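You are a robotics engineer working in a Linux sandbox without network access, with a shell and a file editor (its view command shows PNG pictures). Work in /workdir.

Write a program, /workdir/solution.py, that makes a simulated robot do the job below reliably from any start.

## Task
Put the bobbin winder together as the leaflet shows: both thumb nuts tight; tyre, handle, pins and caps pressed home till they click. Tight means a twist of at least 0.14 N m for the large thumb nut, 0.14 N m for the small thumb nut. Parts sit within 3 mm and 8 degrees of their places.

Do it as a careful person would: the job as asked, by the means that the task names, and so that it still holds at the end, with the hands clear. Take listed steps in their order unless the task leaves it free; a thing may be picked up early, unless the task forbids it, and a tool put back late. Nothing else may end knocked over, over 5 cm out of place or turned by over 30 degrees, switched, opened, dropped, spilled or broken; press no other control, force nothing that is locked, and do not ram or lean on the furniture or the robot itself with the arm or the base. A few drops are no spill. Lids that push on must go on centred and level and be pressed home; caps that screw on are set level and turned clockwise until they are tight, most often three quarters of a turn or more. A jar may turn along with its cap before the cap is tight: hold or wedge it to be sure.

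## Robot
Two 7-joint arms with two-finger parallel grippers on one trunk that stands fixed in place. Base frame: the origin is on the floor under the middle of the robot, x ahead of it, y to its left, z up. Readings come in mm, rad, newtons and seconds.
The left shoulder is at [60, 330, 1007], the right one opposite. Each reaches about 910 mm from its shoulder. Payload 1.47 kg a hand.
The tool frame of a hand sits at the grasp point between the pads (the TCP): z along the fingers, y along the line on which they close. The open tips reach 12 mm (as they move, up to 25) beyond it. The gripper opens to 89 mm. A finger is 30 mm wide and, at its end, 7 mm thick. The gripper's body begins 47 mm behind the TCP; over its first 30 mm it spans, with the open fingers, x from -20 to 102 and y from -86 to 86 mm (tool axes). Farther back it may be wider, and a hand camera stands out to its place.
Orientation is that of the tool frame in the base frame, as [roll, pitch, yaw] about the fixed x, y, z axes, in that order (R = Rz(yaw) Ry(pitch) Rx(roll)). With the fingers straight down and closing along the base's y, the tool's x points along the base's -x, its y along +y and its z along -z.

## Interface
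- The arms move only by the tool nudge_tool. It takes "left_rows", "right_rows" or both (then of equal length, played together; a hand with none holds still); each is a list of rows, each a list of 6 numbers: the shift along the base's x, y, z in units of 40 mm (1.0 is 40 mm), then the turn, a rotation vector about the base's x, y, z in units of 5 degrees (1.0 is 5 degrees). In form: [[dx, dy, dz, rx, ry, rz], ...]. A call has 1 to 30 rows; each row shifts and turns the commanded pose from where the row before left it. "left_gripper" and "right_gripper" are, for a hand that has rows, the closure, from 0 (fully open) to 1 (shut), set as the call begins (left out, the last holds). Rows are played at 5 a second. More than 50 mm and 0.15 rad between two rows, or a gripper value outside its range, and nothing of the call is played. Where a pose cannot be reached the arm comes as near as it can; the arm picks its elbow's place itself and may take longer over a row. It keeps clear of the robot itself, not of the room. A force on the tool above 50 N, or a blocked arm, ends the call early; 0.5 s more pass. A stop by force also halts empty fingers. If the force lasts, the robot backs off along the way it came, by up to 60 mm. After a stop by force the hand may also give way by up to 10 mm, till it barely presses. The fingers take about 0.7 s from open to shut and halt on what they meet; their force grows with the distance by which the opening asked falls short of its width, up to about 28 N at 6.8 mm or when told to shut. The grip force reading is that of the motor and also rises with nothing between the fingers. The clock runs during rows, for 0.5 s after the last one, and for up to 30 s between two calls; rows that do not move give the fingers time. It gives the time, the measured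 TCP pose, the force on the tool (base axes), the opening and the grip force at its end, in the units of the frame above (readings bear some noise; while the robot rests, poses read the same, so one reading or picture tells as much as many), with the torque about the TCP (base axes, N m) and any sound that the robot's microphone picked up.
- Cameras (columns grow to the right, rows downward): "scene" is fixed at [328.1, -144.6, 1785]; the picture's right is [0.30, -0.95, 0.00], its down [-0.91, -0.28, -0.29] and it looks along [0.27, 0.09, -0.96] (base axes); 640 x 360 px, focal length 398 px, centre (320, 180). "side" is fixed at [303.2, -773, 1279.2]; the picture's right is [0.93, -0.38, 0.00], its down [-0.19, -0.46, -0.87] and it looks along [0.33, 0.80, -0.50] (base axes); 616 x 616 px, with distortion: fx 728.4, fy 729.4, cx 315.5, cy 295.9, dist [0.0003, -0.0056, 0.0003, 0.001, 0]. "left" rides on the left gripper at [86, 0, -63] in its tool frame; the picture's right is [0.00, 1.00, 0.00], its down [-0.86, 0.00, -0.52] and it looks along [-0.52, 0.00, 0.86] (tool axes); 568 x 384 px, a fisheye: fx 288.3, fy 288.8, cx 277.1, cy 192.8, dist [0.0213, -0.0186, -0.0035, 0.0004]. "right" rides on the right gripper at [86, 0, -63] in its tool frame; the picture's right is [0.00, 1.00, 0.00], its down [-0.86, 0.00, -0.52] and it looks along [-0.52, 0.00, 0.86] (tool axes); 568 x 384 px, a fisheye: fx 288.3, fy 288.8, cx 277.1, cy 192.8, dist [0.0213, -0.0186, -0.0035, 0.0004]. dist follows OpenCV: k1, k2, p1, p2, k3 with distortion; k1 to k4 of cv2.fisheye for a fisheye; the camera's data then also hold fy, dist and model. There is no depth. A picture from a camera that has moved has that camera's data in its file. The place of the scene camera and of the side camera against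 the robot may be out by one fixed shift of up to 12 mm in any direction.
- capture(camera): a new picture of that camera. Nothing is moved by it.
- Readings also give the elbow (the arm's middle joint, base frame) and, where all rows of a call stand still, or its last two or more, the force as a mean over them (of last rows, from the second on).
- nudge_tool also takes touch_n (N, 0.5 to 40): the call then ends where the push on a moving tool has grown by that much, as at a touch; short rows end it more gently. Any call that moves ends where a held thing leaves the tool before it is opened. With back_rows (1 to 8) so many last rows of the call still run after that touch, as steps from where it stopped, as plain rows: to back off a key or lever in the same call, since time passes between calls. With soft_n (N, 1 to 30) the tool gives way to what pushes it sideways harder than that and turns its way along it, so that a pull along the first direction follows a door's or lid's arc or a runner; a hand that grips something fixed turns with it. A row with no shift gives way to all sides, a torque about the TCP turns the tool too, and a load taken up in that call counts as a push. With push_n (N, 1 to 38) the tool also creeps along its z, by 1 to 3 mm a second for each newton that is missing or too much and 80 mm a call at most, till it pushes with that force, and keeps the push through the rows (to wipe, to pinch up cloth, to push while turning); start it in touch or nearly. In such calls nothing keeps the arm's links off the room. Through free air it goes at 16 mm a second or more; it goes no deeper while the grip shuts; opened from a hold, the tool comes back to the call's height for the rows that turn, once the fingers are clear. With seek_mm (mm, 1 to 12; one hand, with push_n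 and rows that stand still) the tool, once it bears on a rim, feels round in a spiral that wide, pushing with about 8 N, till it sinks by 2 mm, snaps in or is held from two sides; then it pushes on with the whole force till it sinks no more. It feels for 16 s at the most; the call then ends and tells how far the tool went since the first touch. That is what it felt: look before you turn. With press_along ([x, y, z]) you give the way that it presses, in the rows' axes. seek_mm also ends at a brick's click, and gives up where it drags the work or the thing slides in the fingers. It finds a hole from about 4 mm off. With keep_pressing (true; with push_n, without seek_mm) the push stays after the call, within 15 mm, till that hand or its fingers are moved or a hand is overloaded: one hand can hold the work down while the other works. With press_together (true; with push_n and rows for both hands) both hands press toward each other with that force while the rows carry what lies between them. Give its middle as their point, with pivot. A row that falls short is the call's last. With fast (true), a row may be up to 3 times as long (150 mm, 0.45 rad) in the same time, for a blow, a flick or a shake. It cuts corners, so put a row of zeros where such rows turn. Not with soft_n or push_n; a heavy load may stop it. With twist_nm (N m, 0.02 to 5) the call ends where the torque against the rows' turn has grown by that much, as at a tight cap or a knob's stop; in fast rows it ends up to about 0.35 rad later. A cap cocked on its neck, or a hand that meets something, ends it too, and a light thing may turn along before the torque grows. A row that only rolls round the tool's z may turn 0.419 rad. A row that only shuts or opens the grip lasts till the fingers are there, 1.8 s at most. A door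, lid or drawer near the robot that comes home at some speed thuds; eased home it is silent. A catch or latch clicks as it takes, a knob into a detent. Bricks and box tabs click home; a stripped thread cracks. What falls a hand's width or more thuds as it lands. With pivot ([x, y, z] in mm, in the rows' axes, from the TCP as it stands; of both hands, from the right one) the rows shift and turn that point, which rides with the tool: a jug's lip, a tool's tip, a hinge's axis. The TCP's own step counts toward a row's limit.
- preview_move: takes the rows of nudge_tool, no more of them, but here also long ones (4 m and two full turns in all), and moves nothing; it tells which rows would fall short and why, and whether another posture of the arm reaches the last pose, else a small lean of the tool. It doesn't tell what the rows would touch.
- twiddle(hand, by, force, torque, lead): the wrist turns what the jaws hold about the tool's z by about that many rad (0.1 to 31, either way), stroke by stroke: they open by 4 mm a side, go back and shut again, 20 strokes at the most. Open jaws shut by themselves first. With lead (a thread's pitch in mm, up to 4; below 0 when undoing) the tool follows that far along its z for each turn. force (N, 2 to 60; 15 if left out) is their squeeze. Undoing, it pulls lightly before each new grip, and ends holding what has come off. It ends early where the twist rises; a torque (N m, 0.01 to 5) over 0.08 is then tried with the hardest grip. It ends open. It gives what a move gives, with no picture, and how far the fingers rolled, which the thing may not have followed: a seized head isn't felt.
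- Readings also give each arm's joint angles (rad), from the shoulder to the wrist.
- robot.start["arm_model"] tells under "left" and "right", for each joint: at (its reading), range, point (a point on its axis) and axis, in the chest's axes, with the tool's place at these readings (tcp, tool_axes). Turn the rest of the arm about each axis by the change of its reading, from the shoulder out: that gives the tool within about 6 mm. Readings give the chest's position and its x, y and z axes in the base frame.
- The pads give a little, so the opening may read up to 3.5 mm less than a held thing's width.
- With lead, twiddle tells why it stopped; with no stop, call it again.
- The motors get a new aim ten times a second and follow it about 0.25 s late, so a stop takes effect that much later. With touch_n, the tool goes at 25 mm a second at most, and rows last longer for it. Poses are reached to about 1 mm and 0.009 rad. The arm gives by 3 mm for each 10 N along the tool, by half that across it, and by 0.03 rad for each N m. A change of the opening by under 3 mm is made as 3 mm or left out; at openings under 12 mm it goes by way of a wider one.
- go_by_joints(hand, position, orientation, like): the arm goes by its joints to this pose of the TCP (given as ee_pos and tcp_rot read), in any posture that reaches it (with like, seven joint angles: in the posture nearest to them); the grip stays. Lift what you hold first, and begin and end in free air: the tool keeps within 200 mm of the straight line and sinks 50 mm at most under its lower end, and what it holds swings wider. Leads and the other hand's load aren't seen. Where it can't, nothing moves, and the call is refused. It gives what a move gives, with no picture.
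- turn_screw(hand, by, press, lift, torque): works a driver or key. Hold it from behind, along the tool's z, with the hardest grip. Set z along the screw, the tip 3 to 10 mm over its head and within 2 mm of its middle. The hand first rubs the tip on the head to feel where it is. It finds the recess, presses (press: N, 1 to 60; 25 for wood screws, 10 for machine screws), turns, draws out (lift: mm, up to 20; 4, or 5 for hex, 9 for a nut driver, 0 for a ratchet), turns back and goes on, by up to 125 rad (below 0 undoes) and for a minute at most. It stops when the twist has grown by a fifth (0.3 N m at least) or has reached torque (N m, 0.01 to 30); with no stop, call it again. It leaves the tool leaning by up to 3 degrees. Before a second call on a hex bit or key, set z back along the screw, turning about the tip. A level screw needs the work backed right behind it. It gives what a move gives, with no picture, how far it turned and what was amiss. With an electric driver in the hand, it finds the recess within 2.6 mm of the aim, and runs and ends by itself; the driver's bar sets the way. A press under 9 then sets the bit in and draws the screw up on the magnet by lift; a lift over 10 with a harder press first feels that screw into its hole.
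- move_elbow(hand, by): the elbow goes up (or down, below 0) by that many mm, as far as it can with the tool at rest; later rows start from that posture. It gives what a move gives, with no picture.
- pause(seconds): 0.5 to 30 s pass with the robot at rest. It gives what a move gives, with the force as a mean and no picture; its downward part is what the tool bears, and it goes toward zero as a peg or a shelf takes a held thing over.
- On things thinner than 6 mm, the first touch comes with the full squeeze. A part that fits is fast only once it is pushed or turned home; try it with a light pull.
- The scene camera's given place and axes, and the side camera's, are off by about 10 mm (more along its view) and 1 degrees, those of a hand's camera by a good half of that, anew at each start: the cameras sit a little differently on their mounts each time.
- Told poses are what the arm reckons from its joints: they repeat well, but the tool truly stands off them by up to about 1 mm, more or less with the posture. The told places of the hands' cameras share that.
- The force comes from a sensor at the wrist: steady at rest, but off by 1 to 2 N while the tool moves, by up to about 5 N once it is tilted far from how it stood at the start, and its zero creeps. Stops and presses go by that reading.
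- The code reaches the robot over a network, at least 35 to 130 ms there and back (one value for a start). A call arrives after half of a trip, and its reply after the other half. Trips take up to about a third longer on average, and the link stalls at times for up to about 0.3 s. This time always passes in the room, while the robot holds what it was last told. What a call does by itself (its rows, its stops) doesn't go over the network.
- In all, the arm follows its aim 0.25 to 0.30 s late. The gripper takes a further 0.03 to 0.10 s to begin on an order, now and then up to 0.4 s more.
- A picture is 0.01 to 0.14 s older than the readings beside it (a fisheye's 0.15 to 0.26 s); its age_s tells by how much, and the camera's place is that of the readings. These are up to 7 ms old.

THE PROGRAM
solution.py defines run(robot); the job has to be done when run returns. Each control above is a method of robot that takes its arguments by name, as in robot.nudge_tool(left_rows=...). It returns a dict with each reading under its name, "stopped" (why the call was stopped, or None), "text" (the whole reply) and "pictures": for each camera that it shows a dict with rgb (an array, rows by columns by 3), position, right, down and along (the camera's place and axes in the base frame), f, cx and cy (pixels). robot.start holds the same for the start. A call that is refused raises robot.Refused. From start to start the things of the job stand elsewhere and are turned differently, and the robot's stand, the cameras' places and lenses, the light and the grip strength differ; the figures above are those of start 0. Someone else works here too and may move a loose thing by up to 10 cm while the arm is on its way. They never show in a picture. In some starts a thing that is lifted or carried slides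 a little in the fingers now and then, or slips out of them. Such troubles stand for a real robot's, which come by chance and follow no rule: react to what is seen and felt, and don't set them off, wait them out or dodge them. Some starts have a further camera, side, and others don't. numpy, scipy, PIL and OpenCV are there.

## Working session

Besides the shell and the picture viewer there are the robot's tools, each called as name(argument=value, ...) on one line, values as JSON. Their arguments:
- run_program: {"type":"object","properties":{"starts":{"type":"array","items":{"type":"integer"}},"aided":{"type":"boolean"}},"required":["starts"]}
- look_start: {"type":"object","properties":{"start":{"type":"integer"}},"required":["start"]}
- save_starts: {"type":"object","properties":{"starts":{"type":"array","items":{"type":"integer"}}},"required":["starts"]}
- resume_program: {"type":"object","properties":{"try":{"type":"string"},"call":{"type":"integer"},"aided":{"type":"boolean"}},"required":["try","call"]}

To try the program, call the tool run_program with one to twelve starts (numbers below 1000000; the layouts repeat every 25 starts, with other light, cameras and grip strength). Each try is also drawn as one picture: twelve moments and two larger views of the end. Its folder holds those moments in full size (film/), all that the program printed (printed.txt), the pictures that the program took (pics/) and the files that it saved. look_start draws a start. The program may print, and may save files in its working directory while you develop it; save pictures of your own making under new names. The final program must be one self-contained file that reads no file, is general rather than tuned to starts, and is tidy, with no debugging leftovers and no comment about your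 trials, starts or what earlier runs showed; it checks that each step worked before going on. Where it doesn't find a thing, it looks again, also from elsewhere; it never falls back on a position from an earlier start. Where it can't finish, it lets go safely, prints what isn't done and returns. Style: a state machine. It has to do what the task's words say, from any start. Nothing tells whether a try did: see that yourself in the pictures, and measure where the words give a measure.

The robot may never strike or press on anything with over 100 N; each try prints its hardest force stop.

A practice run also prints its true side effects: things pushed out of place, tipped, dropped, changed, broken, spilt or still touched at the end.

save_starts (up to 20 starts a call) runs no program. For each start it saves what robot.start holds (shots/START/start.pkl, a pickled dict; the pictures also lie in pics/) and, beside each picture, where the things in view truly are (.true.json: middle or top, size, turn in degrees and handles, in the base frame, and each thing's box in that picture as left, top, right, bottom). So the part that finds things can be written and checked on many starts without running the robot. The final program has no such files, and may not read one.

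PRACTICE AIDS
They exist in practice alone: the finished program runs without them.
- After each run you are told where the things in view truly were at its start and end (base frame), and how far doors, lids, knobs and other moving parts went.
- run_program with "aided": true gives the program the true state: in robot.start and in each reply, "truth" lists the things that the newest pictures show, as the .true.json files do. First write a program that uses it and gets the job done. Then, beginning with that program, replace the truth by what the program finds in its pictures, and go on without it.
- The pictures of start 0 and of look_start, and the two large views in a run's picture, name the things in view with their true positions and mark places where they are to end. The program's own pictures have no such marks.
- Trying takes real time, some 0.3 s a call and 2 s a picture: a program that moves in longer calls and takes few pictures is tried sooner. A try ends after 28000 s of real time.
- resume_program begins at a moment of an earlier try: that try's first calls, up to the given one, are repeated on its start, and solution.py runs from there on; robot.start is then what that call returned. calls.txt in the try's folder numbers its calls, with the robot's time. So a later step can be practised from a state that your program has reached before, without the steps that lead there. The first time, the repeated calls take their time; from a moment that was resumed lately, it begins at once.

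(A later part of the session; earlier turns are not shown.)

```bash
cd /workdir && cat src/s10_geom.py src/s20_shape.py src/s25_parts.py
```

```text
import copy
import itertools
import re
from collections import Counter
from dataclasses import dataclass, replace
from enum import Enum, auto
from functools import cache, cached_property, lru_cache

import cv2
import numpy as np
from scipy import ndimage
from scipy.optimize import least_squares, linear_sum_assignment
from scipy.spatial.transform import Rotation

# ----------------------------------------------------------------------------
# Geometry (mm and degrees, unless a name says otherwise)
# ----------------------------------------------------------------------------

UP = np.array([0.0, 0.0, 1.0])
HOOKS = {}  #DEV
def log(*a): HOOKS.get('log', lambda *a: 0)(*a)  #DEV
def show(*a): HOOKS.get('show', lambda *a: 0)(*a)  #DEV


def norm(v):
    return float(np.linalg.norm(v))


def unit(v):
    v = np.asarray(v, float)
    return v / (np.linalg.norm(v, axis=-1, keepdims=True) + 1e-12)


def cross(a, b):
    return np.stack([a[..., 1] * b[..., 2] - a[..., 2] * b[..., 1],
                     a[..., 2] * b[..., 0] - a[..., 0] * b[..., 2],
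                     a[..., 0] * b[..., 1] - a[..., 1] * b[..., 0]], -1)


def sind(a):
    return np.sin(np.radians(a))


def cosd(a):
    return np.cos(np.radians(a))


def angle(a, b):
    return float(np.degrees(np.arctan2(norm(cross(a, b)), a @ b)))


def heading(v):
    return float(np.degrees(np.arctan2(v[1], v[0])))


def level(azimuth):
    """The level unit vector with this heading."""
    return np.array([cosd(azimuth), sind(azimuth), 0.0])


def wrap(a):
    return (a + 180.0) % 360.0 - 180.0


def turn(rotvec):
    return cv2.Rodrigues(np.radians(np.asarray(rotvec, float)))[0]


def turn_between(a, b):
    """The shortest rotation that carries direction a onto direction b."""
    axis = cross(a, b)
    if norm(axis) < 1e-9:
        axis = across(a)[0]
    return turn(unit(axis) * angle(a, b))


def rotvec_of(rot):
    return Rotation.from_matrix(rot).as_rotvec(degrees=True)


def across(axis):
    """Two unit vectors that are square to the axis and to each other."""
    first = unit(cross(UP if abs(axis[2]) < 0.9 else level(90), axis))
    return first, cross(axis, first)


def rectangle(half, z=0.0):
    return np.c_[np.array([[1, 1], [1, -1], [-1, -1], [-1, 1]]) * half, np.full(4, z)]


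def hand_frame(azimuth, lean, roll=0.0):
    """Tool axes with the fingers leaning toward the azimuth and the camera on top."""
    return turn([0, 0, azimuth]) @ turn([0, -lean, 0]) @ turn([0, 0, roll]) @ np.diag([1.0, -1.0, -1.0])


@dataclass
class Pose:
    p: np.ndarray
    rot: np.ndarray

    def out(self, local):
        return np.asarray(local) @ self.rot.T + self.p

    def into(self, world):
        return (np.asarray(world) - self.p) @ self.rot

    def __matmul__(self, other):
        return Pose(self.out(other.p), self.rot @ other.rot)

    def inverse(self):
        return Pose(-self.p @ self.rot, self.rot.T)

    def shifted(self, by):
        return Pose(self.p + by, self.rot)

    def turned(self, rot, about):
        return Pose(about + rot @ (self.p - about), rot @ self.rot)

    def toward(self, other, share):
        return Pose(self.p + share * (other.p - self.p), turn(share * rotvec_of(other.rot @ self.rot.T)) @ self.rot)
from s10_geom import *
# ----------------------------------------------------------------------------
# Turned shapes
# ----------------------------------------------------------------------------


class Shape:
    """A turned body, given by its profile: (radius, height) corners from the foot's bore outward, up and back in.

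    Points in the shape's own frame have z along its axis and their origin at half its height.
    """

    CELL = 0.1

    def __init__(self, profile):
        corners = np.array(profile, float)
        self.height = corners[:, 1].max()
        self.radius = corners[:, 0].max()
        self.size = float(np.hypot(self.radius, self.height / 2))
        self.corners = corners - [0, self.height / 2]
        self.next = np.roll(self.corners, -1, 0)
        side = self.next - self.corners
        self.length = np.linalg.norm(side, axis=1)
        self.normal = np.c_[side[:, 1], -side[:, 0]] / self.length[:, None]
        self.real = np.maximum(self.corners[:, 0], self.next[:, 0]) > 0
        grid = np.zeros((int(self.height / self.CELL) + 5, int(self.radius / self.CELL) + 5), np.uint8)
        cv2.fillPoly(grid, [np.round(corners / self.CELL + [0, 2]).astype(np.int32)], 1)
        self.solid = cv2.erode(grid, np.ones((3, 3), np.uint8)) > 0
        self.outlines = {}

    def seen(self, points, eye):
        """Which of these points on the surface the body does not hide from the eye."""
        steps = np.r_[0.4, np.arange(0.8, 2 * self.size, 0.8)]
        path = points[:, None] + unit(eye - points)[:, None] * steps[:, None]
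        col = np.minimum(np.hypot(path[..., 0], path[..., 1]) / self.CELL, self.solid.shape[1] - 1).astype(int)
        row = np.clip((path[..., 2] + self.height / 2) / self.CELL + 2.5, 0, self.solid.shape[0] - 1).astype(int)
        return ~self.solid[row, col].any(1)

    def outline(self, polar, distance):
        """Points, tangents and weights of the edges that an eye in the x-z plane sees."""
        key = (int(round(polar / 3)), int(round(np.log(distance) / 0.2)))
        if key not in self.outlines:
            eye = np.exp(0.2 * key[1]) * np.array([sind(3 * key[0] + 0.1), 0, cosd(3 * key[0] + 0.1)])
            pieces = [*self._rims(eye), *self._flanks(eye)]
            points, tangents, weights = (np.concatenate(column) for column in zip(*pieces))
            keep = weights > 0
            keep[keep] = self.seen(points[keep], eye)
            self.outlines[key] = points[keep], tangents[keep], weights[keep]
        return self.outlines[key]

    def _rims(self, eye):
        for i, (r, z) in enumerate(self.corners):
            if r == 0:
                continue
            count = int(np.clip(2.2 * r, 10, 48))
            a = (np.arange(count) + 0.5) * 2 * np.pi / count
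            radial = np.c_[np.cos(a), np.sin(a), np.zeros(count)]
            points, tangents = radial * r + z * UP, cross(UP, radial)
            sight = unit(eye - points)
            before, after = self.normal[i - 1], self.normal[i]
            facing = [((radial * n[0] + n[1] * UP) * sight).sum(1) > 0 for n in (before, after)]
            convex = before[0] * after[1] - before[1] * after[0] > 0
            crease = 0.5 * (before @ after < cosd(30))
            weight = np.where(facing[0] != facing[1], 1.0 * convex, crease * facing[0])
            yield points, tangents, weight * np.linalg.norm(cross(tangents, sight), axis=1) * 2 * np.pi * r / count

    def _flanks(self, eye):
        for a, b, n, length in zip(self.corners, self.next, self.normal, self.length):
            if n[0] < 0.2 or length < 1.2:
                continue
            cosine = (n @ a - n[1] * eye[2]) / (n[0] * eye[0])
            if abs(cosine) < 1:
                count = int(np.ceil(length / 2.8))
                rz = a + (b - a) * ((np.arange(count) + 0.5) / count)[:, None]
                for sign in (1, -1):
                    plane = np.array([[cosine, sign * np.sqrt(1 - cosine ** 2), 0], UP])
                    points, tangents = rz @ plane, np.tile((b - a) / length @ plane, (count, 1))
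                    shown = np.linalg.norm(cross(tangents, unit(eye - points)), axis=1)
                    yield points, tangents, shown * length / count

    def edges(self, centre, axis, eye):
        """The outline in the base frame."""
        sight = eye - centre
        first = unit(sight - (sight @ axis) * axis + 1e-6)
        frame = np.array([first, cross(axis, first), axis])
        points, tangents, weights = self.outline(angle(sight, axis), norm(sight))
        return centre + points @ frame, tangents @ frame, weights

    def girth(self, heights, margin):
        """The outer radius at these heights, with a margin all round."""
        radii = (self.solid * np.arange(self.solid.shape[1])).max(1) * self.CELL + margin
        inside = np.abs(heights) < self.height / 2 + margin
        return inside * radii[np.clip((heights + self.height / 2) / self.CELL + 2, 4, len(radii) - 6).astype(int)]

    def depth(self, axis):
        """How far the lowest point lies under the middle."""
        slope = np.sqrt(max(1 - axis[2] ** 2, 0))
        return float((self.corners[:, 0] * slope - self.corners[:, 1] * axis[2]).max())

    @cached_property
    def balance(self):
        """The height of the centre of mass over the middle."""
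        masses = self.solid @ np.arange(self.solid.shape[1])
        return float(masses @ (np.arange(len(masses)) - 2) / masses.sum() * self.CELL - self.height / 2)

    @cached_property
    def rests(self):
        """The tilts of the axis at which the body can lie on level ground."""
        hull = cv2.convexHull(np.r_[self.corners, self.corners * [-1, 1]].astype(np.float32))[:, 0].astype(float)
        tilts = []
        for a, b in zip(hull, np.roll(hull, -1, 0)):
            side = unit(b - a)
            margin = min(side @ ([0, self.balance] - a), side @ (b - [0, self.balance]))
            if side[1] >= 0 and margin > 2.3:
                tilts.append(float(np.degrees(np.arctan2(abs(side[1]), side[0]))))
        return sorted(tilts)

    @cached_property
    def tipping(self):
        """The tilt up to which the body falls back onto its foot."""
        foot = self.corners[self.corners[:, 1] < 1.1 - self.height / 2, 0].max()
        return float(np.degrees(np.arctan2(foot, self.balance + self.height / 2)))

    @cached_property
    def skin(self):
        """Points all over the surface, close enough for a millimetre grid."""
        rings = []
        for a, b, length in zip(self.corners[self.real], self.next[self.real], self.length[self.real]):
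            for r, z in np.linspace(a, b, int(np.ceil(length / 0.7)), endpoint=False):
                around = np.linspace(0, 2 * np.pi, int(2 * np.pi * r / 0.7) + 1, endpoint=False)
                rings.append(np.c_[r * np.cos(around), r * np.sin(around), np.full(len(around), z)])
        return np.concatenate(rings)


def place(points, centre, axis):
    """Points of a shape's own frame in the base frame."""
    return centre + points @ np.array([*across(axis), axis])
from s20_shape import *
# ----------------------------------------------------------------------------
# The kit
# ----------------------------------------------------------------------------


class Colour(Enum):
    """The logarithms of red and of blue over green, against the black of the base, and how much they vary."""

    STEEL = (0.0, -0.02, 0.14)
    CREAM = (-0.02, -0.06, 0.12)
    DARK = (-0.05, 0.07, 0.19)
    BRASS = (0.22, -0.75, 0.25)
    RED = (0.98, -0.04, 0.28)
    ORANGE = (0.52, -0.29, 0.13)
    BEECH = (0.40, -0.34, 0.11)
    BOARD = (0.25, -0.26, 0.13)
    GREEN = (-0.73, -0.41, 0.25)
    BLUE = (-0.24, 0.61, 0.25)

    def likeness(self, hue):
        return np.exp(-0.5 * ((hue - np.float32(self.value[:2])) ** 2).sum(-1) / self.value[2] ** 2)


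@dataclass(eq=False)
class Kind:
    """A kind of part: its shape, the stretch of its height that may be gripped, and its colours."""

    name: str
    shape: Shape
    band: tuple
    colours: tuple
    reversible: bool = False
    push_face: tuple = None     # height of the face that is pressed, and the opening of the jaws for it


def mirrored(half, height):
    """A profile whose upper half mirrors this lower half."""
    return Shape(half + [(r, height - z) for r, z in reversed(half)])


def rod(radius, height, chamfer):
    return Shape([(0, 0), (radius, 0), (radius, height - chamfer), (radius - chamfer, height), (0, height)])


def tube(bore, radius, height):
    return mirrored([(bore, 0), (radius, 0)], height)


SPACER = Kind('spacer', tube(4.3, 9.9, 10), (0.7, 9.3), (Colour.BRASS,), True)
SPINDLE = Kind('bobbin spindle', Shape([(4.4, 0), (13, 0), (13, 2), (10, 2), (10, 19.7), (8.5, 21.2), (2.4, 21.2),
                                        (2.4, 42.2), (1.7, 43), (0, 43), (0, 17), (4.4, 17)]), (4, 19.7), (Colour.STEEL,))
TYRE = Kind('rubber tyre', mirrored([(10.1, 0), (13.8, 0), (15, 2.2)], 9), (2.2, 6.8), (Colour.ORANGE,), True, (9, 22))
WHEEL = Kind('drive wheel', Shape([(4.2, 0), (10, 0), (10, 1), (44, 1), (45, 2), (45, 11), (44, 12), (14.8, 12),
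                                   (14.8, 24), (4.2, 24)]), (14, 24), (Colour.RED,))
LARGE_NUT = Kind('large thumb nut', Shape([(3.8, 0), (8, 0), (8, 4), (12.9, 4), (12.9, 14), (3.8, 14)]),
                 (4, 14), (Colour.STEEL,))
HANDLE = Kind('crank handle', Shape([(2.8, 0), (8, 0), (8, 13.5), (9, 26), (8, 33), (4, 36), (0, 36), (0, 15),
                                     (2.8, 15)]), (17, 31), (Colour.BEECH,), False, (36, 0))
DISC = Kind('tension disc', mirrored([(3.6, 0), (6, 0), (13, 1.3)], 5), (1.3, 3.7), (Colour.STEEL,), True)
SPRING = Kind('tension spring', tube(4.7, 6.5, 12), (0, 12), (Colour.DARK,), True)
SMALL_NUT = Kind('small thumb nut', Shape([(3.1, 0), (7, 0), (7, 3.3), (10.8, 3.3), (10.8, 13), (3.1, 13)]),
                 (3.3, 13), (Colour.BRASS,))
SPOOL_PIN = Kind('spool pin', Shape([(0, 0), (1.8, 0), (2.5, 0.8), (2.5, 12), (11, 12), (11, 22), (2.5, 22),
                                     (2.5, 78), (1.7, 79), (0, 79)]), (12, 22), (Colour.STEEL,), False, (22, 9))
GUIDE = Kind('thread guide', Shape([(0, 0), (1.5, 0), (2.2, 0.8), (2.2, 11.7), (7, 11.7), (7, 26.7), (2.8, 29.2),
                                    (2.8, 33.7), (4, 33.7), (7, 36.2), (4.8, 40.2), (7, 44.2), (4.5, 47.7),
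                                    (0, 47.7)]), (11.7, 26.7), (Colour.BRASS, Colour.CREAM), False, (47.7, 0))
FELT = Kind('felt pad', tube(3.9, 16.8, 4), (0, 4), (Colour.GREEN,), True)
BOBBIN = Kind('brass bobbin', mirrored([(2.9, 0), (10, 0), (10, 0.8), (3.7, 0.8)], 12), (0, 12), (Colour.BRASS,), True)
SPOOL = Kind('cotton spool', mirrored([(3.4, 0), (14.1, 0), (14.1, 3.2), (13.1, 3.2)], 43), (28, 43),
             (Colour.CREAM, Colour.BRASS), True)
BOBBIN_CAP = Kind('bobbin cap', Shape([(2.6, 0), (8, 0), (8, 11.7), (5, 15), (0, 15), (0, 10), (2.6, 10)]),
                  (0, 11.7), (Colour.BLUE,), False, (15, 0))
SPOOL_CAP = Kind('spool cap', Shape([(2.6, 0), (13.1, 0), (13.1, 10.4), (0, 10.4), (0, 8), (2.6, 8)]),
                 (0, 10.4), (Colour.CREAM,), False, (10.4, 0))

CRANK_PIN = rod(2.5, 14, 0.7)
CRANK_RADIUS = 33.0
WHEEL_FACE = 12.0

# What stands on the base, in the frame of its top.
WHEEL_POST, SPINDLE_POST, TENSION_POST = (0.0, -60.0), (0.1, 0.6), (-32.0, 58.0)
GUIDE_SOCKET, SPOOL_SOCKET = (40.0, 40.0), (30.0, 92.0)
CRANK_HEADING = -90.0
CRANK_POST = tuple(WHEEL_POST + CRANK_RADIUS * level(CRANK_HEADING)[:2])
FIXTURES = {
    WHEEL_POST: rod(4, 47.2, 1.2),
    SPINDLE_POST: rod(4, 25.6, 1.2),
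    TENSION_POST: Shape([(0, 0), (8.8, 0), (8.8, 10), (3, 10), (3, 42.4), (2.1, 43.4), (0, 43.4)]),
    GUIDE_SOCKET: Shape([(2.6, 0), (7, 0), (7, 11.6), (6.4, 12.2), (2.6, 12.2)]),
    SPOOL_SOCKET: Shape([(3.1, 0), (9, 0), (9, 11.5), (8.4, 12.1), (3.1, 12.1)]),
}


class Finish(Enum):
    REST = auto()
    CLICK = auto()
    SCREW = auto()


@dataclass(eq=False)
class Step:
    """Where a part goes: the heights of its foot over the base as it first meets its place, and when it is home."""

    kind: Kind
    post: tuple
    entry: float
    seat: float
    finish: Finish = Finish.REST
    pitch: float = 0.0


LEAFLET = (
    Step(SPACER, SPINDLE_POST, 25.6, 0),
    Step(SPACER, WHEEL_POST, 47.2, 0),
    Step(SPINDLE, SPINDLE_POST, 25.6, 10),
    Step(TYRE, SPINDLE_POST, 31.2, 12.3, Finish.CLICK),
    Step(WHEEL, WHEEL_POST, 47.2, 10),
    Step(LARGE_NUT, WHEEL_POST, 47.2, 34, Finish.SCREW, 1.25),
    Step(HANDLE, CRANK_POST, 36, 22, Finish.CLICK),
    Step(DISC, TENSION_POST, 43.4, 10),
    Step(DISC, TENSION_POST, 43.4, 15),
    Step(SPRING, TENSION_POST, 43.4, 20),
    Step(SMALL_NUT, TENSION_POST, 43.4, 32, Finish.SCREW, 1.0),
    Step(SPOOL_PIN, SPOOL_SOCKET, 12.1, 0, Finish.CLICK),
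    Step(GUIDE, GUIDE_SOCKET, 12.2, 0.5, Finish.CLICK),
    Step(FELT, SPOOL_SOCKET, 79, 22),
    Step(BOBBIN, SPINDLE_POST, 53, 31.2),
    Step(SPOOL, SPOOL_SOCKET, 79, 26),
    Step(BOBBIN_CAP, SPINDLE_POST, 53, 43.2, Finish.CLICK),
    Step(SPOOL_CAP, SPOOL_SOCKET, 79, 69, Finish.CLICK),
)
KINDS = tuple(dict.fromkeys(step.kind for step in LEAFLET))  #DEV
```

```bash
cd /workdir && cat src/s45_room.py src/s60_arm.py
```

```text
from s35_base import *
from s40_kin import *
# ----------------------------------------------------------------------------
# The room as a map of heights, and the hand as a cloud of points
# ----------------------------------------------------------------------------

BOARD_HALF = np.array([130.0, 120.0])
BOARD_THICK = 8.0
PEG, SOCKET = rod(3.5, 7, 0.8), tube(3, 8, 12)
BOSS = Shape([(0, 0), (6, 0), (6, 8), (2.5, 8), (2.5, 14), (0, 14)])
BOARD_PEGS = (
    {(-95, -85): BOSS, (-95, -25): BOSS, (-95, 30): PEG, (-20, -70): BOSS, (-20, 0): PEG,
     (75, -70): SOCKET, (75, 0): PEG, (75, 70): SOCKET},
    {(-95, 87): PEG, (-95, 25): PEG, (-95, -89): PEG, (-25, 87): PEG, (-25, 25): PEG, (65, -48): PEG},
)


@dataclass(eq=False)
class Body:
    """A turned thing in the room; a part of the kit has a kind, and a wheel also the direction of its crank."""

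    shape: Shape
    centre: np.ndarray
    axis: np.ndarray
    kind: Kind = None
    crank: np.ndarray = None

    @property
    def foot(self):
        return self.centre - self.axis * self.shape.height / 2

    def moved(self, pose):
        crank = None if self.crank is None else pose.rot @ self.crank
        return Body(self.shape, pose.out(self.centre), pose.rot @ self.axis, self.kind, crank)

    def crank_pin(self):
        centre = self.foot + CRANK_RADIUS * self.crank + (WHEEL_FACE + CRANK_PIN.height / 2) * self.axis
        return Body(CRANK_PIN, centre, self.axis)

    def points(self):
        points = place(self.shape.skin, self.centre, self.axis)
        return points if self.crank is None else np.r_[points, self.crank_pin().points()]


def standing(shape, pose, spot, lift=0.0, kind=None):
    """A body that stands at this spot of a level frame."""
    return Body(shape, pose.out([*spot, lift + shape.height / 2]), UP, kind)


class Relief:
    """Heights on a millimetre grid round a place."""

    def __init__(self, middle, half, floor):
        self.corner, self.floor = np.round(np.asarray(middle[:2]) - half), floor
        self.heights = np.full((2 * np.broadcast_to(half, 2)).astype(int), floor, np.float32)
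        self.grown = {}

    def cells(self, points):
        index = (points[..., :2] - self.corner + 0.5).astype(np.int32)
        return (np.clip(index[..., 0], 0, self.heights.shape[0] - 1),
                np.clip(index[..., 1], 0, self.heights.shape[1] - 1))

    def add_points(self, points):
        np.maximum.at(self.heights, self.cells(points), points[:, 2].astype(np.float32))
        return self

    def add_plate(self, top, half):
        corners = top.out(rectangle(half))
        mask = np.zeros(self.heights.shape, np.uint8)
        cv2.fillConvexPoly(mask, np.round((corners[:, :2] - self.corner)[:, ::-1] * 16).astype(np.int32), 1, shift=4)
        self.heights[mask > 0] = np.maximum(self.heights[mask > 0], top.p[2])

    def under(self, points, margin=0):
        """The greatest height within this margin of each point; the least, for a margin below 0."""
        if margin not in self.grown:
            self.grown[margin] = (cv2.dilate if margin >= 0 else cv2.erode)(self.heights, disc_kernel(abs(margin)))
        return self.grown[margin][self.cells(points)]

    def gap(self, points, margin):
        """How far the lowest of these points (along the last axis but one) stays above the heights."""
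        return (points[..., 2] - self.under(points, margin)).min(-1)


class Room:
    """All that is known of the work place."""

    def __init__(self, base):
        self.base = base
        self.table = base.p[2] - BASE_THICK
        self.boards = []        # (pose of the top, pegs)
        self.bulky = np.zeros((0, 3))
        self.front = -np.inf    # where the table ends toward the robot
        self.loose = []
        self.fixtures = [standing(shape, base, spot) for spot, shape in FIXTURES.items()]
        self.fitted = {}        # step: body

    def mounted(self):
        return self.fixtures + list(self.fitted.values())

    def move_base(self, base):
        for body in self.mounted():
            vars(body).update(vars(body.moved(base @ self.base.inverse())))
        self.base = base

    def wheel(self):
        return next((body for body in self.fitted.values() if body.kind is WHEEL), None)

    def seat_of(self, step):
        """The step's part as it is to end; the handle goes where the wheel's crank is."""
        post = step.post
        if post is CRANK_POST and self.wheel():
            post = self.base.into(self.wheel().crank_pin().centre)[:2]
        return standing(step.kind.shape, self.base, post, step.seat, step.kind)

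    def pegs(self):
        return [standing(shape, top, spot) for top, pegs in self.boards for spot, shape in pegs.items()]

    def rims(self):
        """The corners of the rectangles that the base and the boards show."""
        rims = [self.base.out(rectangle(half, z)) for half, z in ((LINE_HALF, 0), (BASE_HALF, 0), (BASE_HALF, -BASE_THICK))]
        return rims + [top.out(rectangle(BOARD_HALF, z)) for top, _ in self.boards for z in (0, -BOARD_THICK)]

    def ground(self, middle, half):
        """The table with the boards and the base's plate."""
        relief = Relief(middle, half, self.table)
        for top, _ in self.boards:
            relief.add_plate(top, BOARD_HALF)
        relief.add_plate(self.base, BASE_HALF)
        return relief

    def relief(self, middle, half=280, without=()):
        relief = self.ground(middle, half)
        inside = (np.abs(self.bulky[:, :2] - middle[:2]) < half).all(1)
        for shift in itertools.product((0, 1), (0, 1), (0,)):
            relief.add_points(self.bulky[inside] + shift)
        for body in self.mounted() + self.pegs() + self.loose:
            if body not in without and (np.abs(body.centre[:2] - middle[:2]) < half).all():
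                relief.add_points(body.points())
        return relief

    def overview(self):
        return self.relief(self.base.p, np.array([450, 850]))


def prism(outline, half, spacing):
    """Points on a prism: its outline (n x 2) gives the last two coordinates, and it spans +-half in the first."""
    outline = np.array(outline, float)
    rim = np.concatenate([np.linspace(a, b, int(np.ceil(norm(b - a) / spacing)), endpoint=False)
                          for a, b in zip(outline, np.roll(outline, -1, 0))])
    grid = np.stack(np.meshgrid(*(np.arange(lo, hi, spacing) for lo, hi in zip(rim.min(0), rim.max(0)))), -1)
    face = np.array([p for p in grid.reshape(-1, 2)
                     if cv2.pointPolygonTest(outline.astype(np.float32), tuple(p), True) > spacing / 2]).reshape(-1, 2)
    layers = np.linspace(-half, half, int(np.ceil(2 * half / spacing)) + 1)
    return np.concatenate([np.c_[np.full(len(rim), x), rim] for x in layers]
                          + [np.c_[np.full(len(face), x), face] for x in (-half, half)])


PAD_HALF, PAD_LENGTH = 16.0, 38.0
FINGER = np.r_[prism([(0, 0), (7, 0), (7, -PAD_LENGTH), (0, -PAD_LENGTH)], PAD_HALF, 3.6),
               prism([(8, -8), (12, -8), (12, -PAD_LENGTH), (8, -PAD_LENGTH)], 11, 4.5)]
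KNUCKLE = prism([(7, -38), (18, -38), (32, -60), (53, -72), (12, -72)], 17, 10)
HOUSING = np.concatenate([
    prism([(-26, -47), (26, -47), (38, -85), (38, -155), (-38, -155), (-38, -85)], 52, 14),
    prism([(-36, -84), (-59, -84), (-59, -122), (-36, -122)], 17, 12),
    prism([(78, -84), (101, -71), (111, -92), (89, -105), (38, -135), (38, -110)], 20, 10),
    prism([(-45, -155), (45, -155), (45, -290), (-45, -290)], 45, 30)])[:, [1, 0, 2]]


@lru_cache(64)
def hand_points(width):
    """Points of the fingers, and of the rest of the hand, in the tool's frame."""
    shift = np.array([0, width / 2, tip_reach(width)])
    fingers, knuckles = (np.r_[part + shift, (part + shift) * [1, -1, 1]] for part in (FINGER, KNUCKLE))
    return fingers, np.r_[knuckles, HOUSING]
from s50_find import *
# ----------------------------------------------------------------------------
# One arm
# ----------------------------------------------------------------------------

CAMERA = np.array([86.0, 0.0, -63.0])
SIGHT = np.array([-0.517, 0.0, 0.856])
LINK_FLOOR = 85.0
STILL = np.zeros(6)


class Setback(Exception):
    """A move did not work out as planned."""


class Arm:
    """An arm with its latest readings, its camera, and the part that it holds (in the tool's frame)."""

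    def __init__(self, robot, side):
        self.robot, self.side = robot, side
        self.sign = 1 if side == 'left' else -1
        self.joints = Kinematics(robot.start['arm_model'][side], np.array(robot.start['chest position']))
        self.home = Pose(self.joints.shoulder + [340, self.sign * 150, 15], hand_frame(self.sign * 20, 0))
        self.mount = np.zeros(6)
        self.cast = np.zeros(2, np.float32)
        self.offset = np.zeros(3)   # from this arm's own reckoning to the room's
        self.held = None
        self.gripping = self.clicked = self.calibrated = False
        self.read(robot.start)

    def read(self, reply):
        def value(name):
            return np.array(reply[f'{self.side}_{name}'], float)

        self.pose = Pose(value('ee_pos') + self.offset, Rotation.from_euler('xyz', value('tcp_rot')).as_matrix())
        self.angles, self.force, self.torque = value('joint angles'), value('wrist_force'), value('torque')
        self.width = float(value('gripper_width'))
        self.stopped = reply.get('stopped')
        self.clicked |= bool(re.search('heard:.*(snap|click)', reply.get('text', '')))

    def call(self, control, **arguments):
        try:
            reply = getattr(self.robot, control)(**arguments)
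        except self.robot.Refused as refusal:
            raise Setback(f'the {self.side} arm refused a move: {refusal}') from refusal
        self.read(reply)
        if self.held is not None and (self.width < 3 or 'left the tool' in str(self.stopped)):
            name, self.held = self.held.kind.name, None
            raise Setback(f'the {name} slipped out of the fingers')
        return reply

    def play(self, rows, width=None, **options):
        """Plays rows of shifts (mm) and turns (degrees)."""
        options[f'{self.side}_rows'] = (np.array(rows) / [40, 40, 40, 5, 5, 5]).tolist()
        if width is not None:
            options[f'{self.side}_gripper'] = float(np.clip(1 - width / OPEN, 0, 1))
        self.call('nudge_tool', **options)

    def shift(self, by, rotvec=(0, 0, 0), pace=25.0, **options):
        count = int(np.clip(np.ceil(max(norm(by) / pace, norm(rotvec) / 8)), 1, 30))
        self.play([np.r_[by, rotvec] / count] * count, **options)

    def glide(self, pose, **options):
        """Goes to the pose in a straight line."""
        self.shift(pose.p - self.pose.p, rotvec_of(pose.rot @ self.pose.rot.T), **options)

    def orbit(self, pose, hub):
        """Goes to the pose so that the point which ends at the hub goes straight."""
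        pivot = self.pose.rot @ pose.into(hub)
        self.shift(hub - self.pose.p - pivot, rotvec_of(pose.rot @ self.pose.rot.T), pivot=pivot.tolist())

    def descend(self, pose, touch, slow=6.0):
        """Comes down to the pose, the last few millimetres slowly, and stops at a touch."""
        if self.pose.p[2] > pose.p[2] + slow + 1:
            self.glide(pose.shifted(UP * slow), pace=5, touch_n=touch + 2)
            if self.stopped:
                return
        self.glide(pose, pace=1.0, touch_n=touch)

    def rise(self, height, pace=12.0):
        """Goes straight up by this much."""
        self.glide_free(self.pose.shifted(UP * height), pace=pace)

    def glide_free(self, pose, **options):
        """Glides through what should be free air."""
        self.glide(pose, **options)
        if not self.is_at(pose, 6):
            raise Setback(f'the {self.side} arm fell short: {self.stopped}')

    def swing(self, pose, angles):
        self.call('go_by_joints', hand=self.side, position=(pose.p - self.offset).tolist(), like=angles.tolist(),
                  orientation=Rotation.from_matrix(pose.rot).as_euler('xyz').tolist())
        if self.stopped:
            raise Setback(f'the {self.side} arm was stopped on its way: {self.stopped}')

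    def open_to(self, width):
        self.held, self.gripping = None, False
        if abs(self.width - width) > 1.5:
            self.play([STILL], width)

    def grip(self, width, name):
        """Shuts the jaws on something that should be this wide."""
        self.gripping = True
        self.play([STILL], 0)
        if not width - 5 < self.width < width + 2.5:
            raise Setback(f'the fingers did not get hold of the {name}')

    def rest(self):
        self.call('pause', seconds=0.5)

    def look(self):
        self.rest()
        picture = self.call('capture', camera=self.side)['pictures'][self.side]
        picture = {**picture, 'position': picture['position'] + self.offset}
        return View(picture, self.pose, self.width, self.cast).correct(self.mount)

    def is_at(self, pose, within=3.0):
        return norm(pose.p - self.pose.p) < within and norm(rotvec_of(pose.rot @ self.pose.rot.T)) < within

    def load(self):
        """The held part, in the room's frame."""
        return self.held.moved(self.pose)

    def cloud(self):
        """Points of the hand and of what it holds, in the tool's frame."""
        carried = [] if self.held is None else [self.held.points()[::15]]
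        return np.concatenate([*hand_points(self.width), *carried])

    def posture(self, pose, room):
        return self.joints.posture(pose, room.table + LINK_FLOOR)

    def travel(self, pose, room):
        """Goes to a pose in free air: straight up if need be, across by the joints, and straight down."""
        if self.is_at(pose, 1.5):
            return
        relief, cloud = room.overview(), self.cloud()
        for lift in (0, 25, 50, 80, 120):
            ends = [end.shifted(UP * (lift + max(30 - relief.gap(end.out(cloud), 12), 0))) for end in (self.pose, pose)]
            legs = self._legs(ends[0], self.angles, ends[1], room, lambda p: relief.gap(p.out(cloud), 12) > 20)
            if legs:
                break
        else:
            raise Setback(f'the {self.side} arm finds no free way')
        if not self.is_at(ends[0]):
            self.glide(ends[0])
        for stop, angles in legs:
            self.swing(stop, angles)
        if not self.is_at(pose, 1.5):
            self.glide_free(pose)

    def _legs(self, start, angles, end, room, is_free, splits=2):
        """Stops on a way by the joints that sags little and stays free, or None."""
        goal = self.posture(end, room)[0]
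        if goal is None:
            return None
        shares = np.linspace(0, 1, 25)
        path = [self.joints.forward(angles + share * (goal - angles))[0] for share in shares]
        path = [p.shifted((1 - share) * (start.p - path[0].p)) for p, share in zip(path, shares)]
        sag = min(start.p[2], end.p[2]) - min(p.p[2] for p in path)
        stray = max(norm(p.p - start.p - share * (end.p - start.p)) for p, share in zip(path, shares))
        if sag < 35 and stray < 150 and all(map(is_free, path)):
            return [(end, goal)]
        if not splits:
            return None
        middle = Pose(np.r_[(start.p[:2] + end.p[:2] + 2 * path[12].p[:2]) / 4, max(start.p[2], end.p[2]) + 10],
                      path[12].rot)
        first = self._legs(start, angles, middle, room, is_free, splits - 1)
        second = first and self._legs(middle, first[-1][1], end, room, is_free, splits - 1)
        return second and first + second


def aimed(point, rot, distance, sight=SIGHT):
    """The tool's pose that has this point on a line of sight of its camera, by default in the picture's middle."""
    return Pose(point - rot @ (CAMERA + distance * sight), rot)
```

```bash
cd /workdir && cat src/s70_plan.py
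```

```text
from s60_arm import *
# ----------------------------------------------------------------------------
# Choosing a grip
# ----------------------------------------------------------------------------

LEANS = np.r_[0:61:5, 70:151:10]
DEPTHS = (-2.5, -1.5, -0.5, 0.5, 1.5, 2.25, 3, 3.75, 4.5, 6, 8, 11)
SPIN_STEP = 7.5
SPIN_ROTS = spin(np.radians(np.arange(0, 360, SPIN_STEP)), 2)
HOVER = 45.0
PRESS_START = 4.0
TIP_GAP = 0.6


@dataclass(eq=False)
class Grip:
    """The tool's pose in a part's own frame, with the jaws closing across the part's axis."""

    lean: float
    tool: Pose
    width: float
    cost: float = 0.0
    gaps: tuple = ((4.0, 0.0), (2.5, 1.0))  # room beside each open jaw, and what it costs to have so little


def covered(ends):
    """The length and the middle of what lies on the pad of a stretch (two points, across the pad and from its tip)."""
    low, high = 0.0, 1.0
    for a, b, least, most in zip(ends[0], ends[1], (2 - PAD_HALF, 0.5), (PAD_HALF - 2, PAD_LENGTH - 8)):
        first, second = sorted((bound - a) / (b - a + 1e-9) for bound in (least, most))
        low, high = max(low, first), min(high, second)
    return max(high - low, 0) * norm(ends[1] - ends[0]), ends[0] + (low + high) / 2 * (ends[1] - ends[0])


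@cache
def grips_of(kind):
    """The ways in which the pads can lie on this kind of part; the dearest ones pinch it short of its middle."""
    shape, grips = kind.shape, []
    band = np.array(kind.band) - shape.height / 2
    radius = np.hypot(*shape.skin[:, :2].T)
    width = 2 * radius[(shape.skin[:, 2] > band[0] + 0.05) & (shape.skin[:, 2] < band[1] - 0.05)].max()
    proud = shape.skin[np.abs(shape.skin[:, 1]) > width / 2 + 0.4][::3]
    tip = tip_reach(width)
    for lean, aside, depth in itertools.product(np.unique(np.r_[LEANS, -LEANS]), range(-16, 17, 4), DEPTHS):
        rot = hand_frame(0, lean)
        tool = Pose(UP * band.mean() - rot @ [aside, 0, tip - depth], rot)
        others = tool.into(proud)
        if np.any((np.abs(others[:, 0]) < PAD_HALF + 1.5) & (others[:, 2] < tip + 1.5)):
            continue
        for short, cost in ((0.0, 0.0), (0.16 * width, 4.0))[:1 + (60 <= abs(lean) <= 130)]:
            ends = tool.into(band[:, None] * UP - short * np.sign(lean) * level(0))
            hold, middle = covered(np.c_[ends[:, 0], tip - ends[:, 2]])
            if hold >= min(2.0, 0.7 * np.ptp(band)):
                cost += 4 * max(1 - hold / min(np.ptp(band), 12), 0) ** 2 + (middle[0] / 16) ** 2
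                grips.append(Grip(lean, tool, width, cost + 4 * np.exp(-middle[1] / 2.0)))
                break
    return grips


@cache
def presses_of(kind):
    """Poses with the lower edge of the finger tips a little above the middle of the face that takes the push."""
    height, width = kind.push_face
    point = UP * (height - kind.shape.height / 2 + PRESS_START)
    frames = [(lean, hand_frame(0, lean)) for lean in range(-40, 41, 5)]
    return [Grip(lean, Pose(point - rot @ [-PAD_HALF * np.sign(lean), 0, tip_reach(width)], rot), width,
                 gaps=((0.0, 0.0),)) for lean, rot in frames]


@dataclass(eq=False)
class Stance:
    """A pose of the tool at a body, how wide the jaws may open there, and how far round the body it may be turned."""

    arm: Arm
    body: Body
    grip: Grip
    pose: Pose
    opening: float
    cost: float
    sweep: float = 0.0


class Stances:
    """All ways to set an arm's hand round any of some bodies: a row for each grip, a column for each body and spin.

    `costs` begins as an estimate that is never too high; `settle` brings an entry nearer to its true cost.
    """

    TIP_KEYS = np.array([[x, y, 0] for x in (-PAD_HALF, 0, PAD_HALF) for y in (0, 9.5)])
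    HAND_KEYS = np.r_[box_corners((101,), (-20, 20), (-71,)), box_corners((-26,), (-52, 0, 52), (-47,)), [[-59, 0, -84]]]

    def __init__(self, arm, room, relief, bodies, grips, extras):
        self.arm, self.room, self.relief, self.bodies, self.grips = arm, room, relief, bodies, grips
        self.frames = np.concatenate([np.array([*across(body.axis), body.axis]).T @ SPIN_ROTS for body in bodies])
        self.centres = np.repeat([body.centre for body in bodies], len(SPIN_ROTS), 0)
        self.grip_costs = np.array([grip.cost for grip in grips])
        self.leans = np.array([grip.lean for grip in grips])
        self.costs = np.full((len(grips), len(self.frames)), np.inf, np.float32)
        for lean in np.unique(self.leans):
            self._estimate(np.flatnonzero(self.leans == lean))
        self.costs += extras
        self.reached, self.settled, self.own = set(), {}, {}

    def _estimate(self, rows):
        """Costs for some grips of one lean, from the tool's tilt, the arm's stretch and a few points of the hand."""
        grip, joints = self.grips[rows[0]], self.arm.joints
        rots = self.frames @ grip.tool.rot
        cols = np.flatnonzero((rots[:, 2, 2] < -cosd(62)) & (np.abs(rots[:, 2, 1]) < 0.6)
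                              & (joints.stretch(self.centres + self.frames @ grip.tool.p, rots) < joints.SPAN + 25))
        rots = rots[cols]
        places = self.centres[cols] + np.einsum('cij,gj->gci', self.frames[cols], [self.grips[row].tool.p for row in rows])
        stretch = np.maximum(*(joints.stretch(places + UP * up, rots) for up in (0, HOVER)))
        keys = self.TIP_KEYS + [0, grip.width / 2, tip_reach(grip.width)]
        keys = np.r_[keys, keys * [1, -1, 1], self.HAND_KEYS] @ rots.transpose(0, 2, 1)
        free = self.relief.gap(places.astype(np.float32)[:, :, None] + keys.astype(np.float32), 1) > TIP_GAP
        costs = (np.degrees(np.arccos(np.minimum(-rots[:, 2, 2], 1))) / 35) ** 2 + (rots[:, 2, 1] / 0.25) ** 2
        costs = costs + (np.maximum(stretch - joints.SPAN + 25, 0) / 18) ** 2
        self.costs[np.ix_(rows, cols)] = np.where(free & (stretch < joints.SPAN), costs, np.inf)

    def settle(self, row, col):
        grip, body = self.grips[row], self.bodies[col // len(SPIN_ROTS)]
        pose = Pose(self.centres[col], self.frames[col]) @ grip.tool
        if (grip.lean, col) not in self.reached:
            self.reached.add((grip.lean, col))
            strain = max(self.arm.posture(pose.shifted(UP * up), self.room)[1] for up in (0, HOVER + 20))
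            self.costs[self.leans == grip.lean, col] += 0.4 * strain
        else:
            opening, cost = self._fit_hand(pose, grip, body)
            self.costs[row, col] += cost
            self.settled[row, col] = Stance(self.arm, body, grip, pose, opening, float(self.costs[row, col]))

    def best(self, row, limit=np.inf):
        """The cheapest stance with this grip, or None."""
        while self.costs[row].min() < limit:
            col = int(self.costs[row].argmin())
            if (row, col) in self.settled:
                return self.settled[row, col]
            self.settle(row, col)
        return None

    def best_sweep(self, steps):
        """The cheapest stance from which the hand can turn clockwise by so many steps, or None."""
        spans = (np.arange(len(SPIN_ROTS))[:, None] - np.arange(steps + 1)) % len(SPIN_ROTS)
        totals = self.costs[:, spans].max(2) + self.grip_costs[:, None]
        while np.isfinite(totals.min()):
            row, start = np.unravel_index(totals.argmin(), totals.shape)
            cols = spans[start]
            open_cols = [col for col in cols if (row, col) not in self.settled]
            if not open_cols:
                opening = min(self.settled[row, col].opening for col in cols)
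                return replace(self.settled[row, start], opening=opening, cost=totals[row, start], sweep=steps * SPIN_STEP)
            self.settle(row, max(open_cols, key=lambda col: self.costs[row, col]))
            totals[row] = self.costs[row, spans].max(1) + self.grip_costs[row]
        return None

    def _fit_hand(self, pose, grip, body):
        """The best opening for coming straight down round the body, and a cost for how tight that is."""
        if body not in self.own:
            self.own[body] = Relief(body.centre, 150, 0).add_points(body.points())
        own, relief = self.own[body], self.relief
        shut = pose.out(hand_points(grip.width)[0])
        for gap, cost in grip.gaps:
            fingers, rest = (pose.out(points) for points in hand_points(grip.width + 2 * gap))
            swept = np.r_[fingers, shut]
            if (relief.gap(swept, 1) > TIP_GAP and relief.gap(rest, 6) > 4
                    and own.gap(fingers, 1) > 0.5 and own.gap(rest, 3) > 2):
                cost += 1.5 * (relief.gap(swept, 2) < TIP_GAP) + 0.8 * (relief.gap(swept, 4) < TIP_GAP)
                cost += 0.4 * (relief.gap(swept, 1) < 1.4) + 1.0 * (relief.gap(rest, 12) < 9)
                return grip.width + 2 * gap, cost
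        return grip.width, np.inf


@dataclass(eq=False)
class Carry:
    """A plan to take a body and set it down elsewhere, with the same grip."""

    take: Stance
    put: Stance
    cost: float


def best_carry(takes, puts, limit):
    """A grip that serves at both ends and costs little, or None; the longer the search, the less choosy it gets."""
    bounds = takes.grip_costs + takes.costs.min(1) + (puts.costs.min(1) if puts else 0)
    best = None
    for count, row in enumerate(np.argsort(bounds)):
        if bounds[row] + 0.015 * count >= limit:
            break
        spare = limit - takes.grip_costs[row]
        take = takes.best(row, spare - (puts.costs[row].min() if puts else 0))
        put = take and (puts.best(row, spare - take.cost) if puts else replace(take, cost=0))
        if put:
            limit = takes.grip_costs[row] + take.cost + put.cost
            best = Carry(take, put, limit)
    return best


def cheapest(plans):
    return min((plan for plan in plans if plan), key=lambda plan: plan.cost, default=None)


# ----------------------------------------------------------------------------
# Planning the moves
# ----------------------------------------------------------------------------


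def layings(kind, spot, tilts, step=30):
    """The part on this spot, at these tilts and in all headings."""
    axes = [level(yaw) * sind(tilt) + UP * cosd(tilt)
            for tilt in tilts for yaw in range(0, 360 if 0 < tilt < 180 else 1, step)]
    return [Body(kind.shape, spot + UP * kind.shape.depth(axis), axis, kind) for axis in axes]


def standings(kind, spot):
    """Poses on this spot from which the part comes to stand when it is let go, each with a cost."""
    bodies = layings(kind, spot, [0, min(0.55 * kind.shape.tipping, 35)], 45)
    return {body: 0.0 if body is bodies[0] else 3.0 for body in bodies}


class Planner:
    """Plans for one body in the room as it is now. After setbacks some noise in the costs makes it try other ways."""

    FAIR, WORST = 8.0, 24.0     # costs of a carry
    AIM = unit([-0.36, 0.0, 0.93])

    def __init__(self, arms, room, body, setbacks=0):
        self.arms, self.room, self.body = arms, room, body
        random = np.random.default_rng(setbacks)
        self.noise = lambda *size: random.uniform(0, min(0.8 * setbacks, 2.5), size)

    def stances(self, options, grips=None, without=()):
        """For each arm, the stances round any of these bodies (a dict that gives a cost for each)."""
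        bodies, grips = list(options), grips or grips_of(self.body.kind)
        relief = self.room.relief(bodies[0].centre, without=[self.body, *without])
        extras = np.repeat(list(options.values()), len(SPIN_ROTS))
        extras = extras + self.noise(len(extras)) + self.noise(len(grips), 1)
        return [Stances(arm, self.room, relief, bodies, grips, extras) for arm in self.arms]

    def takes(self, body, without=()):
        both_ways = body.kind.reversible and body.axis[2] < 0.5
        return self.stances(dict.fromkeys([body, replace(body, axis=-body.axis)][:1 + both_ways], 0), without=without)

    def carry(self, takes, puts, limit=WORST):
        best = None
        for take, put in sorted(zip(takes, puts), key=lambda pair: pair[0].costs.min()):
            best = best_carry(take, put, best.cost if best else limit) or best
        return best

    def grasp_cost(self, without=()):
        """What it costs just to get hold of the body."""
        plan = self.carry(self.takes(self.body, without), [None] * len(self.arms))
        return plan.cost if plan else self.WORST

    def free_spots(self):
        """Level places on the table or on a board with room all round, the handiest first."""
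        room = self.room
        relief = room.relief(room.base.p - [100, 0, 0], np.array([200, 450]), [self.body])
        grid = ground_grid(*zip(relief.corner, relief.corner + relief.heights.shape), 0, 1)
        grid[..., 2] = relief.heights
        rough = cv2.morphologyEx(relief.heights, cv2.MORPH_GRADIENT, disc_kernel(1)) > 0.5
        rough |= (relief.heights > room.table + BOARD_THICK + 0.5) | (grid[..., 0] < room.front + 25)
        spare = ndimage.distance_transform_edt(np.pad(~rough, 1))[1:-1, 1:-1] - self.body.shape.size
        costs = np.maximum(35 - spare, 0) / 8 + np.abs(grid[..., 0] - room.front - 100) / 60
        costs += np.abs(grid[..., 1] - room.base.p[1]) / 250
        costs[spare < 6] = np.inf
        for _ in range(3):
            if np.isfinite(costs.min()):
                spot = grid[np.unravel_index(costs.argmin(), costs.shape)]
                costs[np.linalg.norm(grid - spot, axis=2) < 90] = np.inf
                yield spot

    def first_carry(self, goal):
        """The carry to the goal, or else to a place on the table from which the part gets there better; or None.

        A part that can stand is stood up first, since only then its axis is known well enough.
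        """
        body, takes = self.body, self.takes(self.body)
        if not self.carry(takes, [None] * len(takes)):
            return None
        stand_up = body.shape.rests[0] == 0 and angle(body.axis, UP) > 4
        puts = None if stand_up else self.stances({goal: 0})
        direct = puts and self.carry(takes, puts, self.FAIR)
        if direct:
            return direct
        for spot in self.free_spots():
            aims = self.stances(standings(body.kind, spot)) if stand_up else puts
            direct = self.carry(takes, aims)
            if direct and direct.cost < self.FAIR + 2 * stand_up:
                return direct
            plan = self._by_way_of(spot, takes, aims, direct.cost - 2 if direct else self.WORST) or direct
            if plan:
                return plan
        return self.carry(takes, self.stances({goal: 0})) or self.aside()

    def _by_way_of(self, spot, takes, aims, limit):
        """The first of two carries that lead to the aims by way of the spot, each cheaper than the limit."""
        stops = layings(self.body.kind, spot, [tilt for tilt in self.body.shape.rests if tilt < 135])
        onward = {stop: self.carry(self.takes(stop), aims, min(limit, 14)) for stop in stops}
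        least = min((plan.cost for plan in onward.values() if plan), default=None)
        if least is None:
            return None
        stops = {stop: plan.cost - least for stop, plan in onward.items() if plan and plan.cost < least + 2.5}
        return self.carry(takes, self.stances(stops), limit)

    def restings(self, spot):
        """All poses in which the part may be left on this spot; the nearer to upright, the cheaper."""
        return {body: angle(body.axis, UP) / 25 for body in layings(self.body.kind, spot, self.body.shape.rests, 45)}

    def aside(self):
        """A carry that only takes the part to a free spot, or None."""
        takes = self.takes(self.body)
        plans = (self.carry(takes, self.stances(self.restings(spot)), self.WORST + 8) for spot in self.free_spots())
        return next(filter(None, plans), None)

    def put_down(self, arm):
        """A stance that sets the body, as the arm holds it, on a free spot; or None."""
        held = arm.held
        grips = [Grip(0, Pose(held.centre, np.array([*across(held.axis), held.axis]).T).inverse(), arm.width)]
        plans = (self.stances(self.restings(spot), grips)[self.arms.index(arm)].best(0) for spot in self.free_spots())
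        return next(filter(None, plans), None)

    def _coaxial(self):
        return [other for other in self.room.mounted() if norm((other.centre - self.body.centre)[:2]) < 2]

    def press(self):
        """A stance for pressing on the body with the finger tips, or None."""
        options = self.stances({self.body: 0}, presses_of(self.body.kind), self._coaxial())
        return cheapest(stances.best(row) for stances in options for row in range(len(stances.grips)))

    def sweep(self, wanted):
        """A stance from which the body can be turned clockwise, as far as wanted if that can be; or None."""
        above = [other for other in self._coaxial() if other.centre[2] > self.body.centre[2]]
        grips = [grip for grip in grips_of(self.body.kind) if abs(grip.lean) <= 35 and grip.cost < 3]
        options, steps = self.stances({self.body: 0}, grips, above), int(np.ceil(wanted / SPIN_STEP))
        plans = [stances.best_sweep(count) for stances in options for count in {min(steps, n) for n in (14, 10, 6, 3)}]
        return cheapest(plan and replace(plan, cost=plan.cost - plan.sweep / 15) for plan in plans)

    def viewpoints(self, arm):
        """Two poses from which the arm's camera sees the body closely, aslant, and from different sides."""
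        body, room = self.body, self.room
        relief, others = room.relief(body.centre), room.relief(body.centre, without=[body, *self._coaxial()])
        cloud, options = np.concatenate(hand_points(0))[::3], []
        for aside, lean, roll in itertools.product(range(-60, 61, 30), (5, 20, 35, 50), range(-140, 141, 70)):
            rot = hand_frame(arm.joints.azimuth(body.centre) + aside, lean, roll)
            pose, sight = aimed(body.centre, rot, 135 + 0.7 * body.shape.size, self.AIM), rot @ self.AIM
            lift = max(18 - relief.gap(pose.out(cloud), 8), 0)
            pose = pose.shifted(-sight * lift / max(abs(sight[2]), 0.3))
            if lift < 60 and relief.gap(pose.out(cloud), 8) > 12:
                hidden = others.gap(body.centre - sight * np.arange(body.shape.radius + 4, 120.0)[:, None], 3) < 0
                cost = 0.4 * arm.posture(pose, room)[1] + ((angle(sight, -UP) - 40) / 14) ** 2 + lift / 15 + 3 * hidden
                options.append((cost + abs(roll) / 140 + self.noise(), pose, sight))
        options = [option for option in options if np.isfinite(option[0])]
        pairs = [(a[0] + b[0] + (max(60 - angle(a[2], b[2]), 0) / 12) ** 2, a[1], b[1])
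                 for a, b in itertools.combinations(options, 2)]
        return list(min(pairs, key=lambda pair: pair[0])[1:]) if pairs else []
```

run_program(starts=[4])

```text
start 4: the program ran to its end; ended at 65 s after 41 calls; force stops 0; side effects: none; picture: runs/017_start4/film.png
truly, at the start (base frame, mm): brass spacer middle [698.0, -404.0, 753.0], turned -134.0 degrees; brass spacer middle [525.0, -239.0, 745.0], turned 9.0 degrees; bobbin spindle middle [564.0, -132.0, 761.0], turned -35.0 degrees; brass bobbin middle [584.0, -469.0, 746.0], turned -96.0 degrees; drive wheel middle [803.0, -390.0, 761.0], turned 39.0 degrees; tension disc middle [602.0, 180.0, 758.0], turned -90.0 degrees; tension disc middle [602.0, 240.0, 758.0], turned -90.0 degrees; tension spring middle [532.0, 229.0, 746.0], turned 179.0 degrees; felt pad middle [677.0, 195.0, 758.0], turned -90.0 degrees; cotton spool middle [772.0, 265.0, 769.0], turned -90.0 degrees; rubber tyre middle [559.0, -389.0, 749.0], turned 59.0 degrees; bobbin cap middle [672.0, -260.0, 755.0], turned -90.0 degrees; large thumb nut middle [619.0, -261.0, 755.0], turned 143.0 degrees; crank handle middle [697.0, -202.0, 757.0], turned 128.0 degrees; small thumb nut middle [722.0, 190.0, 754.0], turned -62.0 degrees; spool pin middle [624.0, 457.0, 748.0], turned 9.0 degrees
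truly, at the end (base frame, mm): brass spacer middle [698.0, -404.0, 753.0], turned -134.0 degrees; brass spacer middle [525.0, -239.0, 745.0], turned 9.0 degrees; bobbin spindle middle [564.0, -132.0, 761.0], turned -35.0 degrees; brass bobbin middle [584.0, -469.0, 746.0], turned -96.0 degrees; drive wheel middle [803.0, -390.0, 761.0], turned 39.0 degrees; tension disc middle [602.0, 180.0, 758.0], turned -90.0 degrees; tension disc middle [602.0, 240.0, 758.0], turned -90.0 degrees; tension spring middle [532.0, 229.0, 746.0], turned 179.0 degrees; felt pad middle [677.0, 195.0, 758.0], turned -90.0 degrees; cotton spool middle [772.0, 265.0, 769.0], turned -90.0 degrees; rubber tyre middle [559.0, -389.0, 749.0], turned 59.0 degrees; bobbin cap middle [672.0, -260.0, 755.0], turned -90.0 degrees; large thumb nut middle [619.0, -261.0, 755.0], turned 143.0 degrees; crank handle middle [697.0, -202.0, 757.0], turned 128.0 degrees; small thumb nut middle [722.0, 190.0, 754.0], turned -62.0 degrees; spool pin middle [624.0, 457.0, 748.0], turned 9.0 degrees
```

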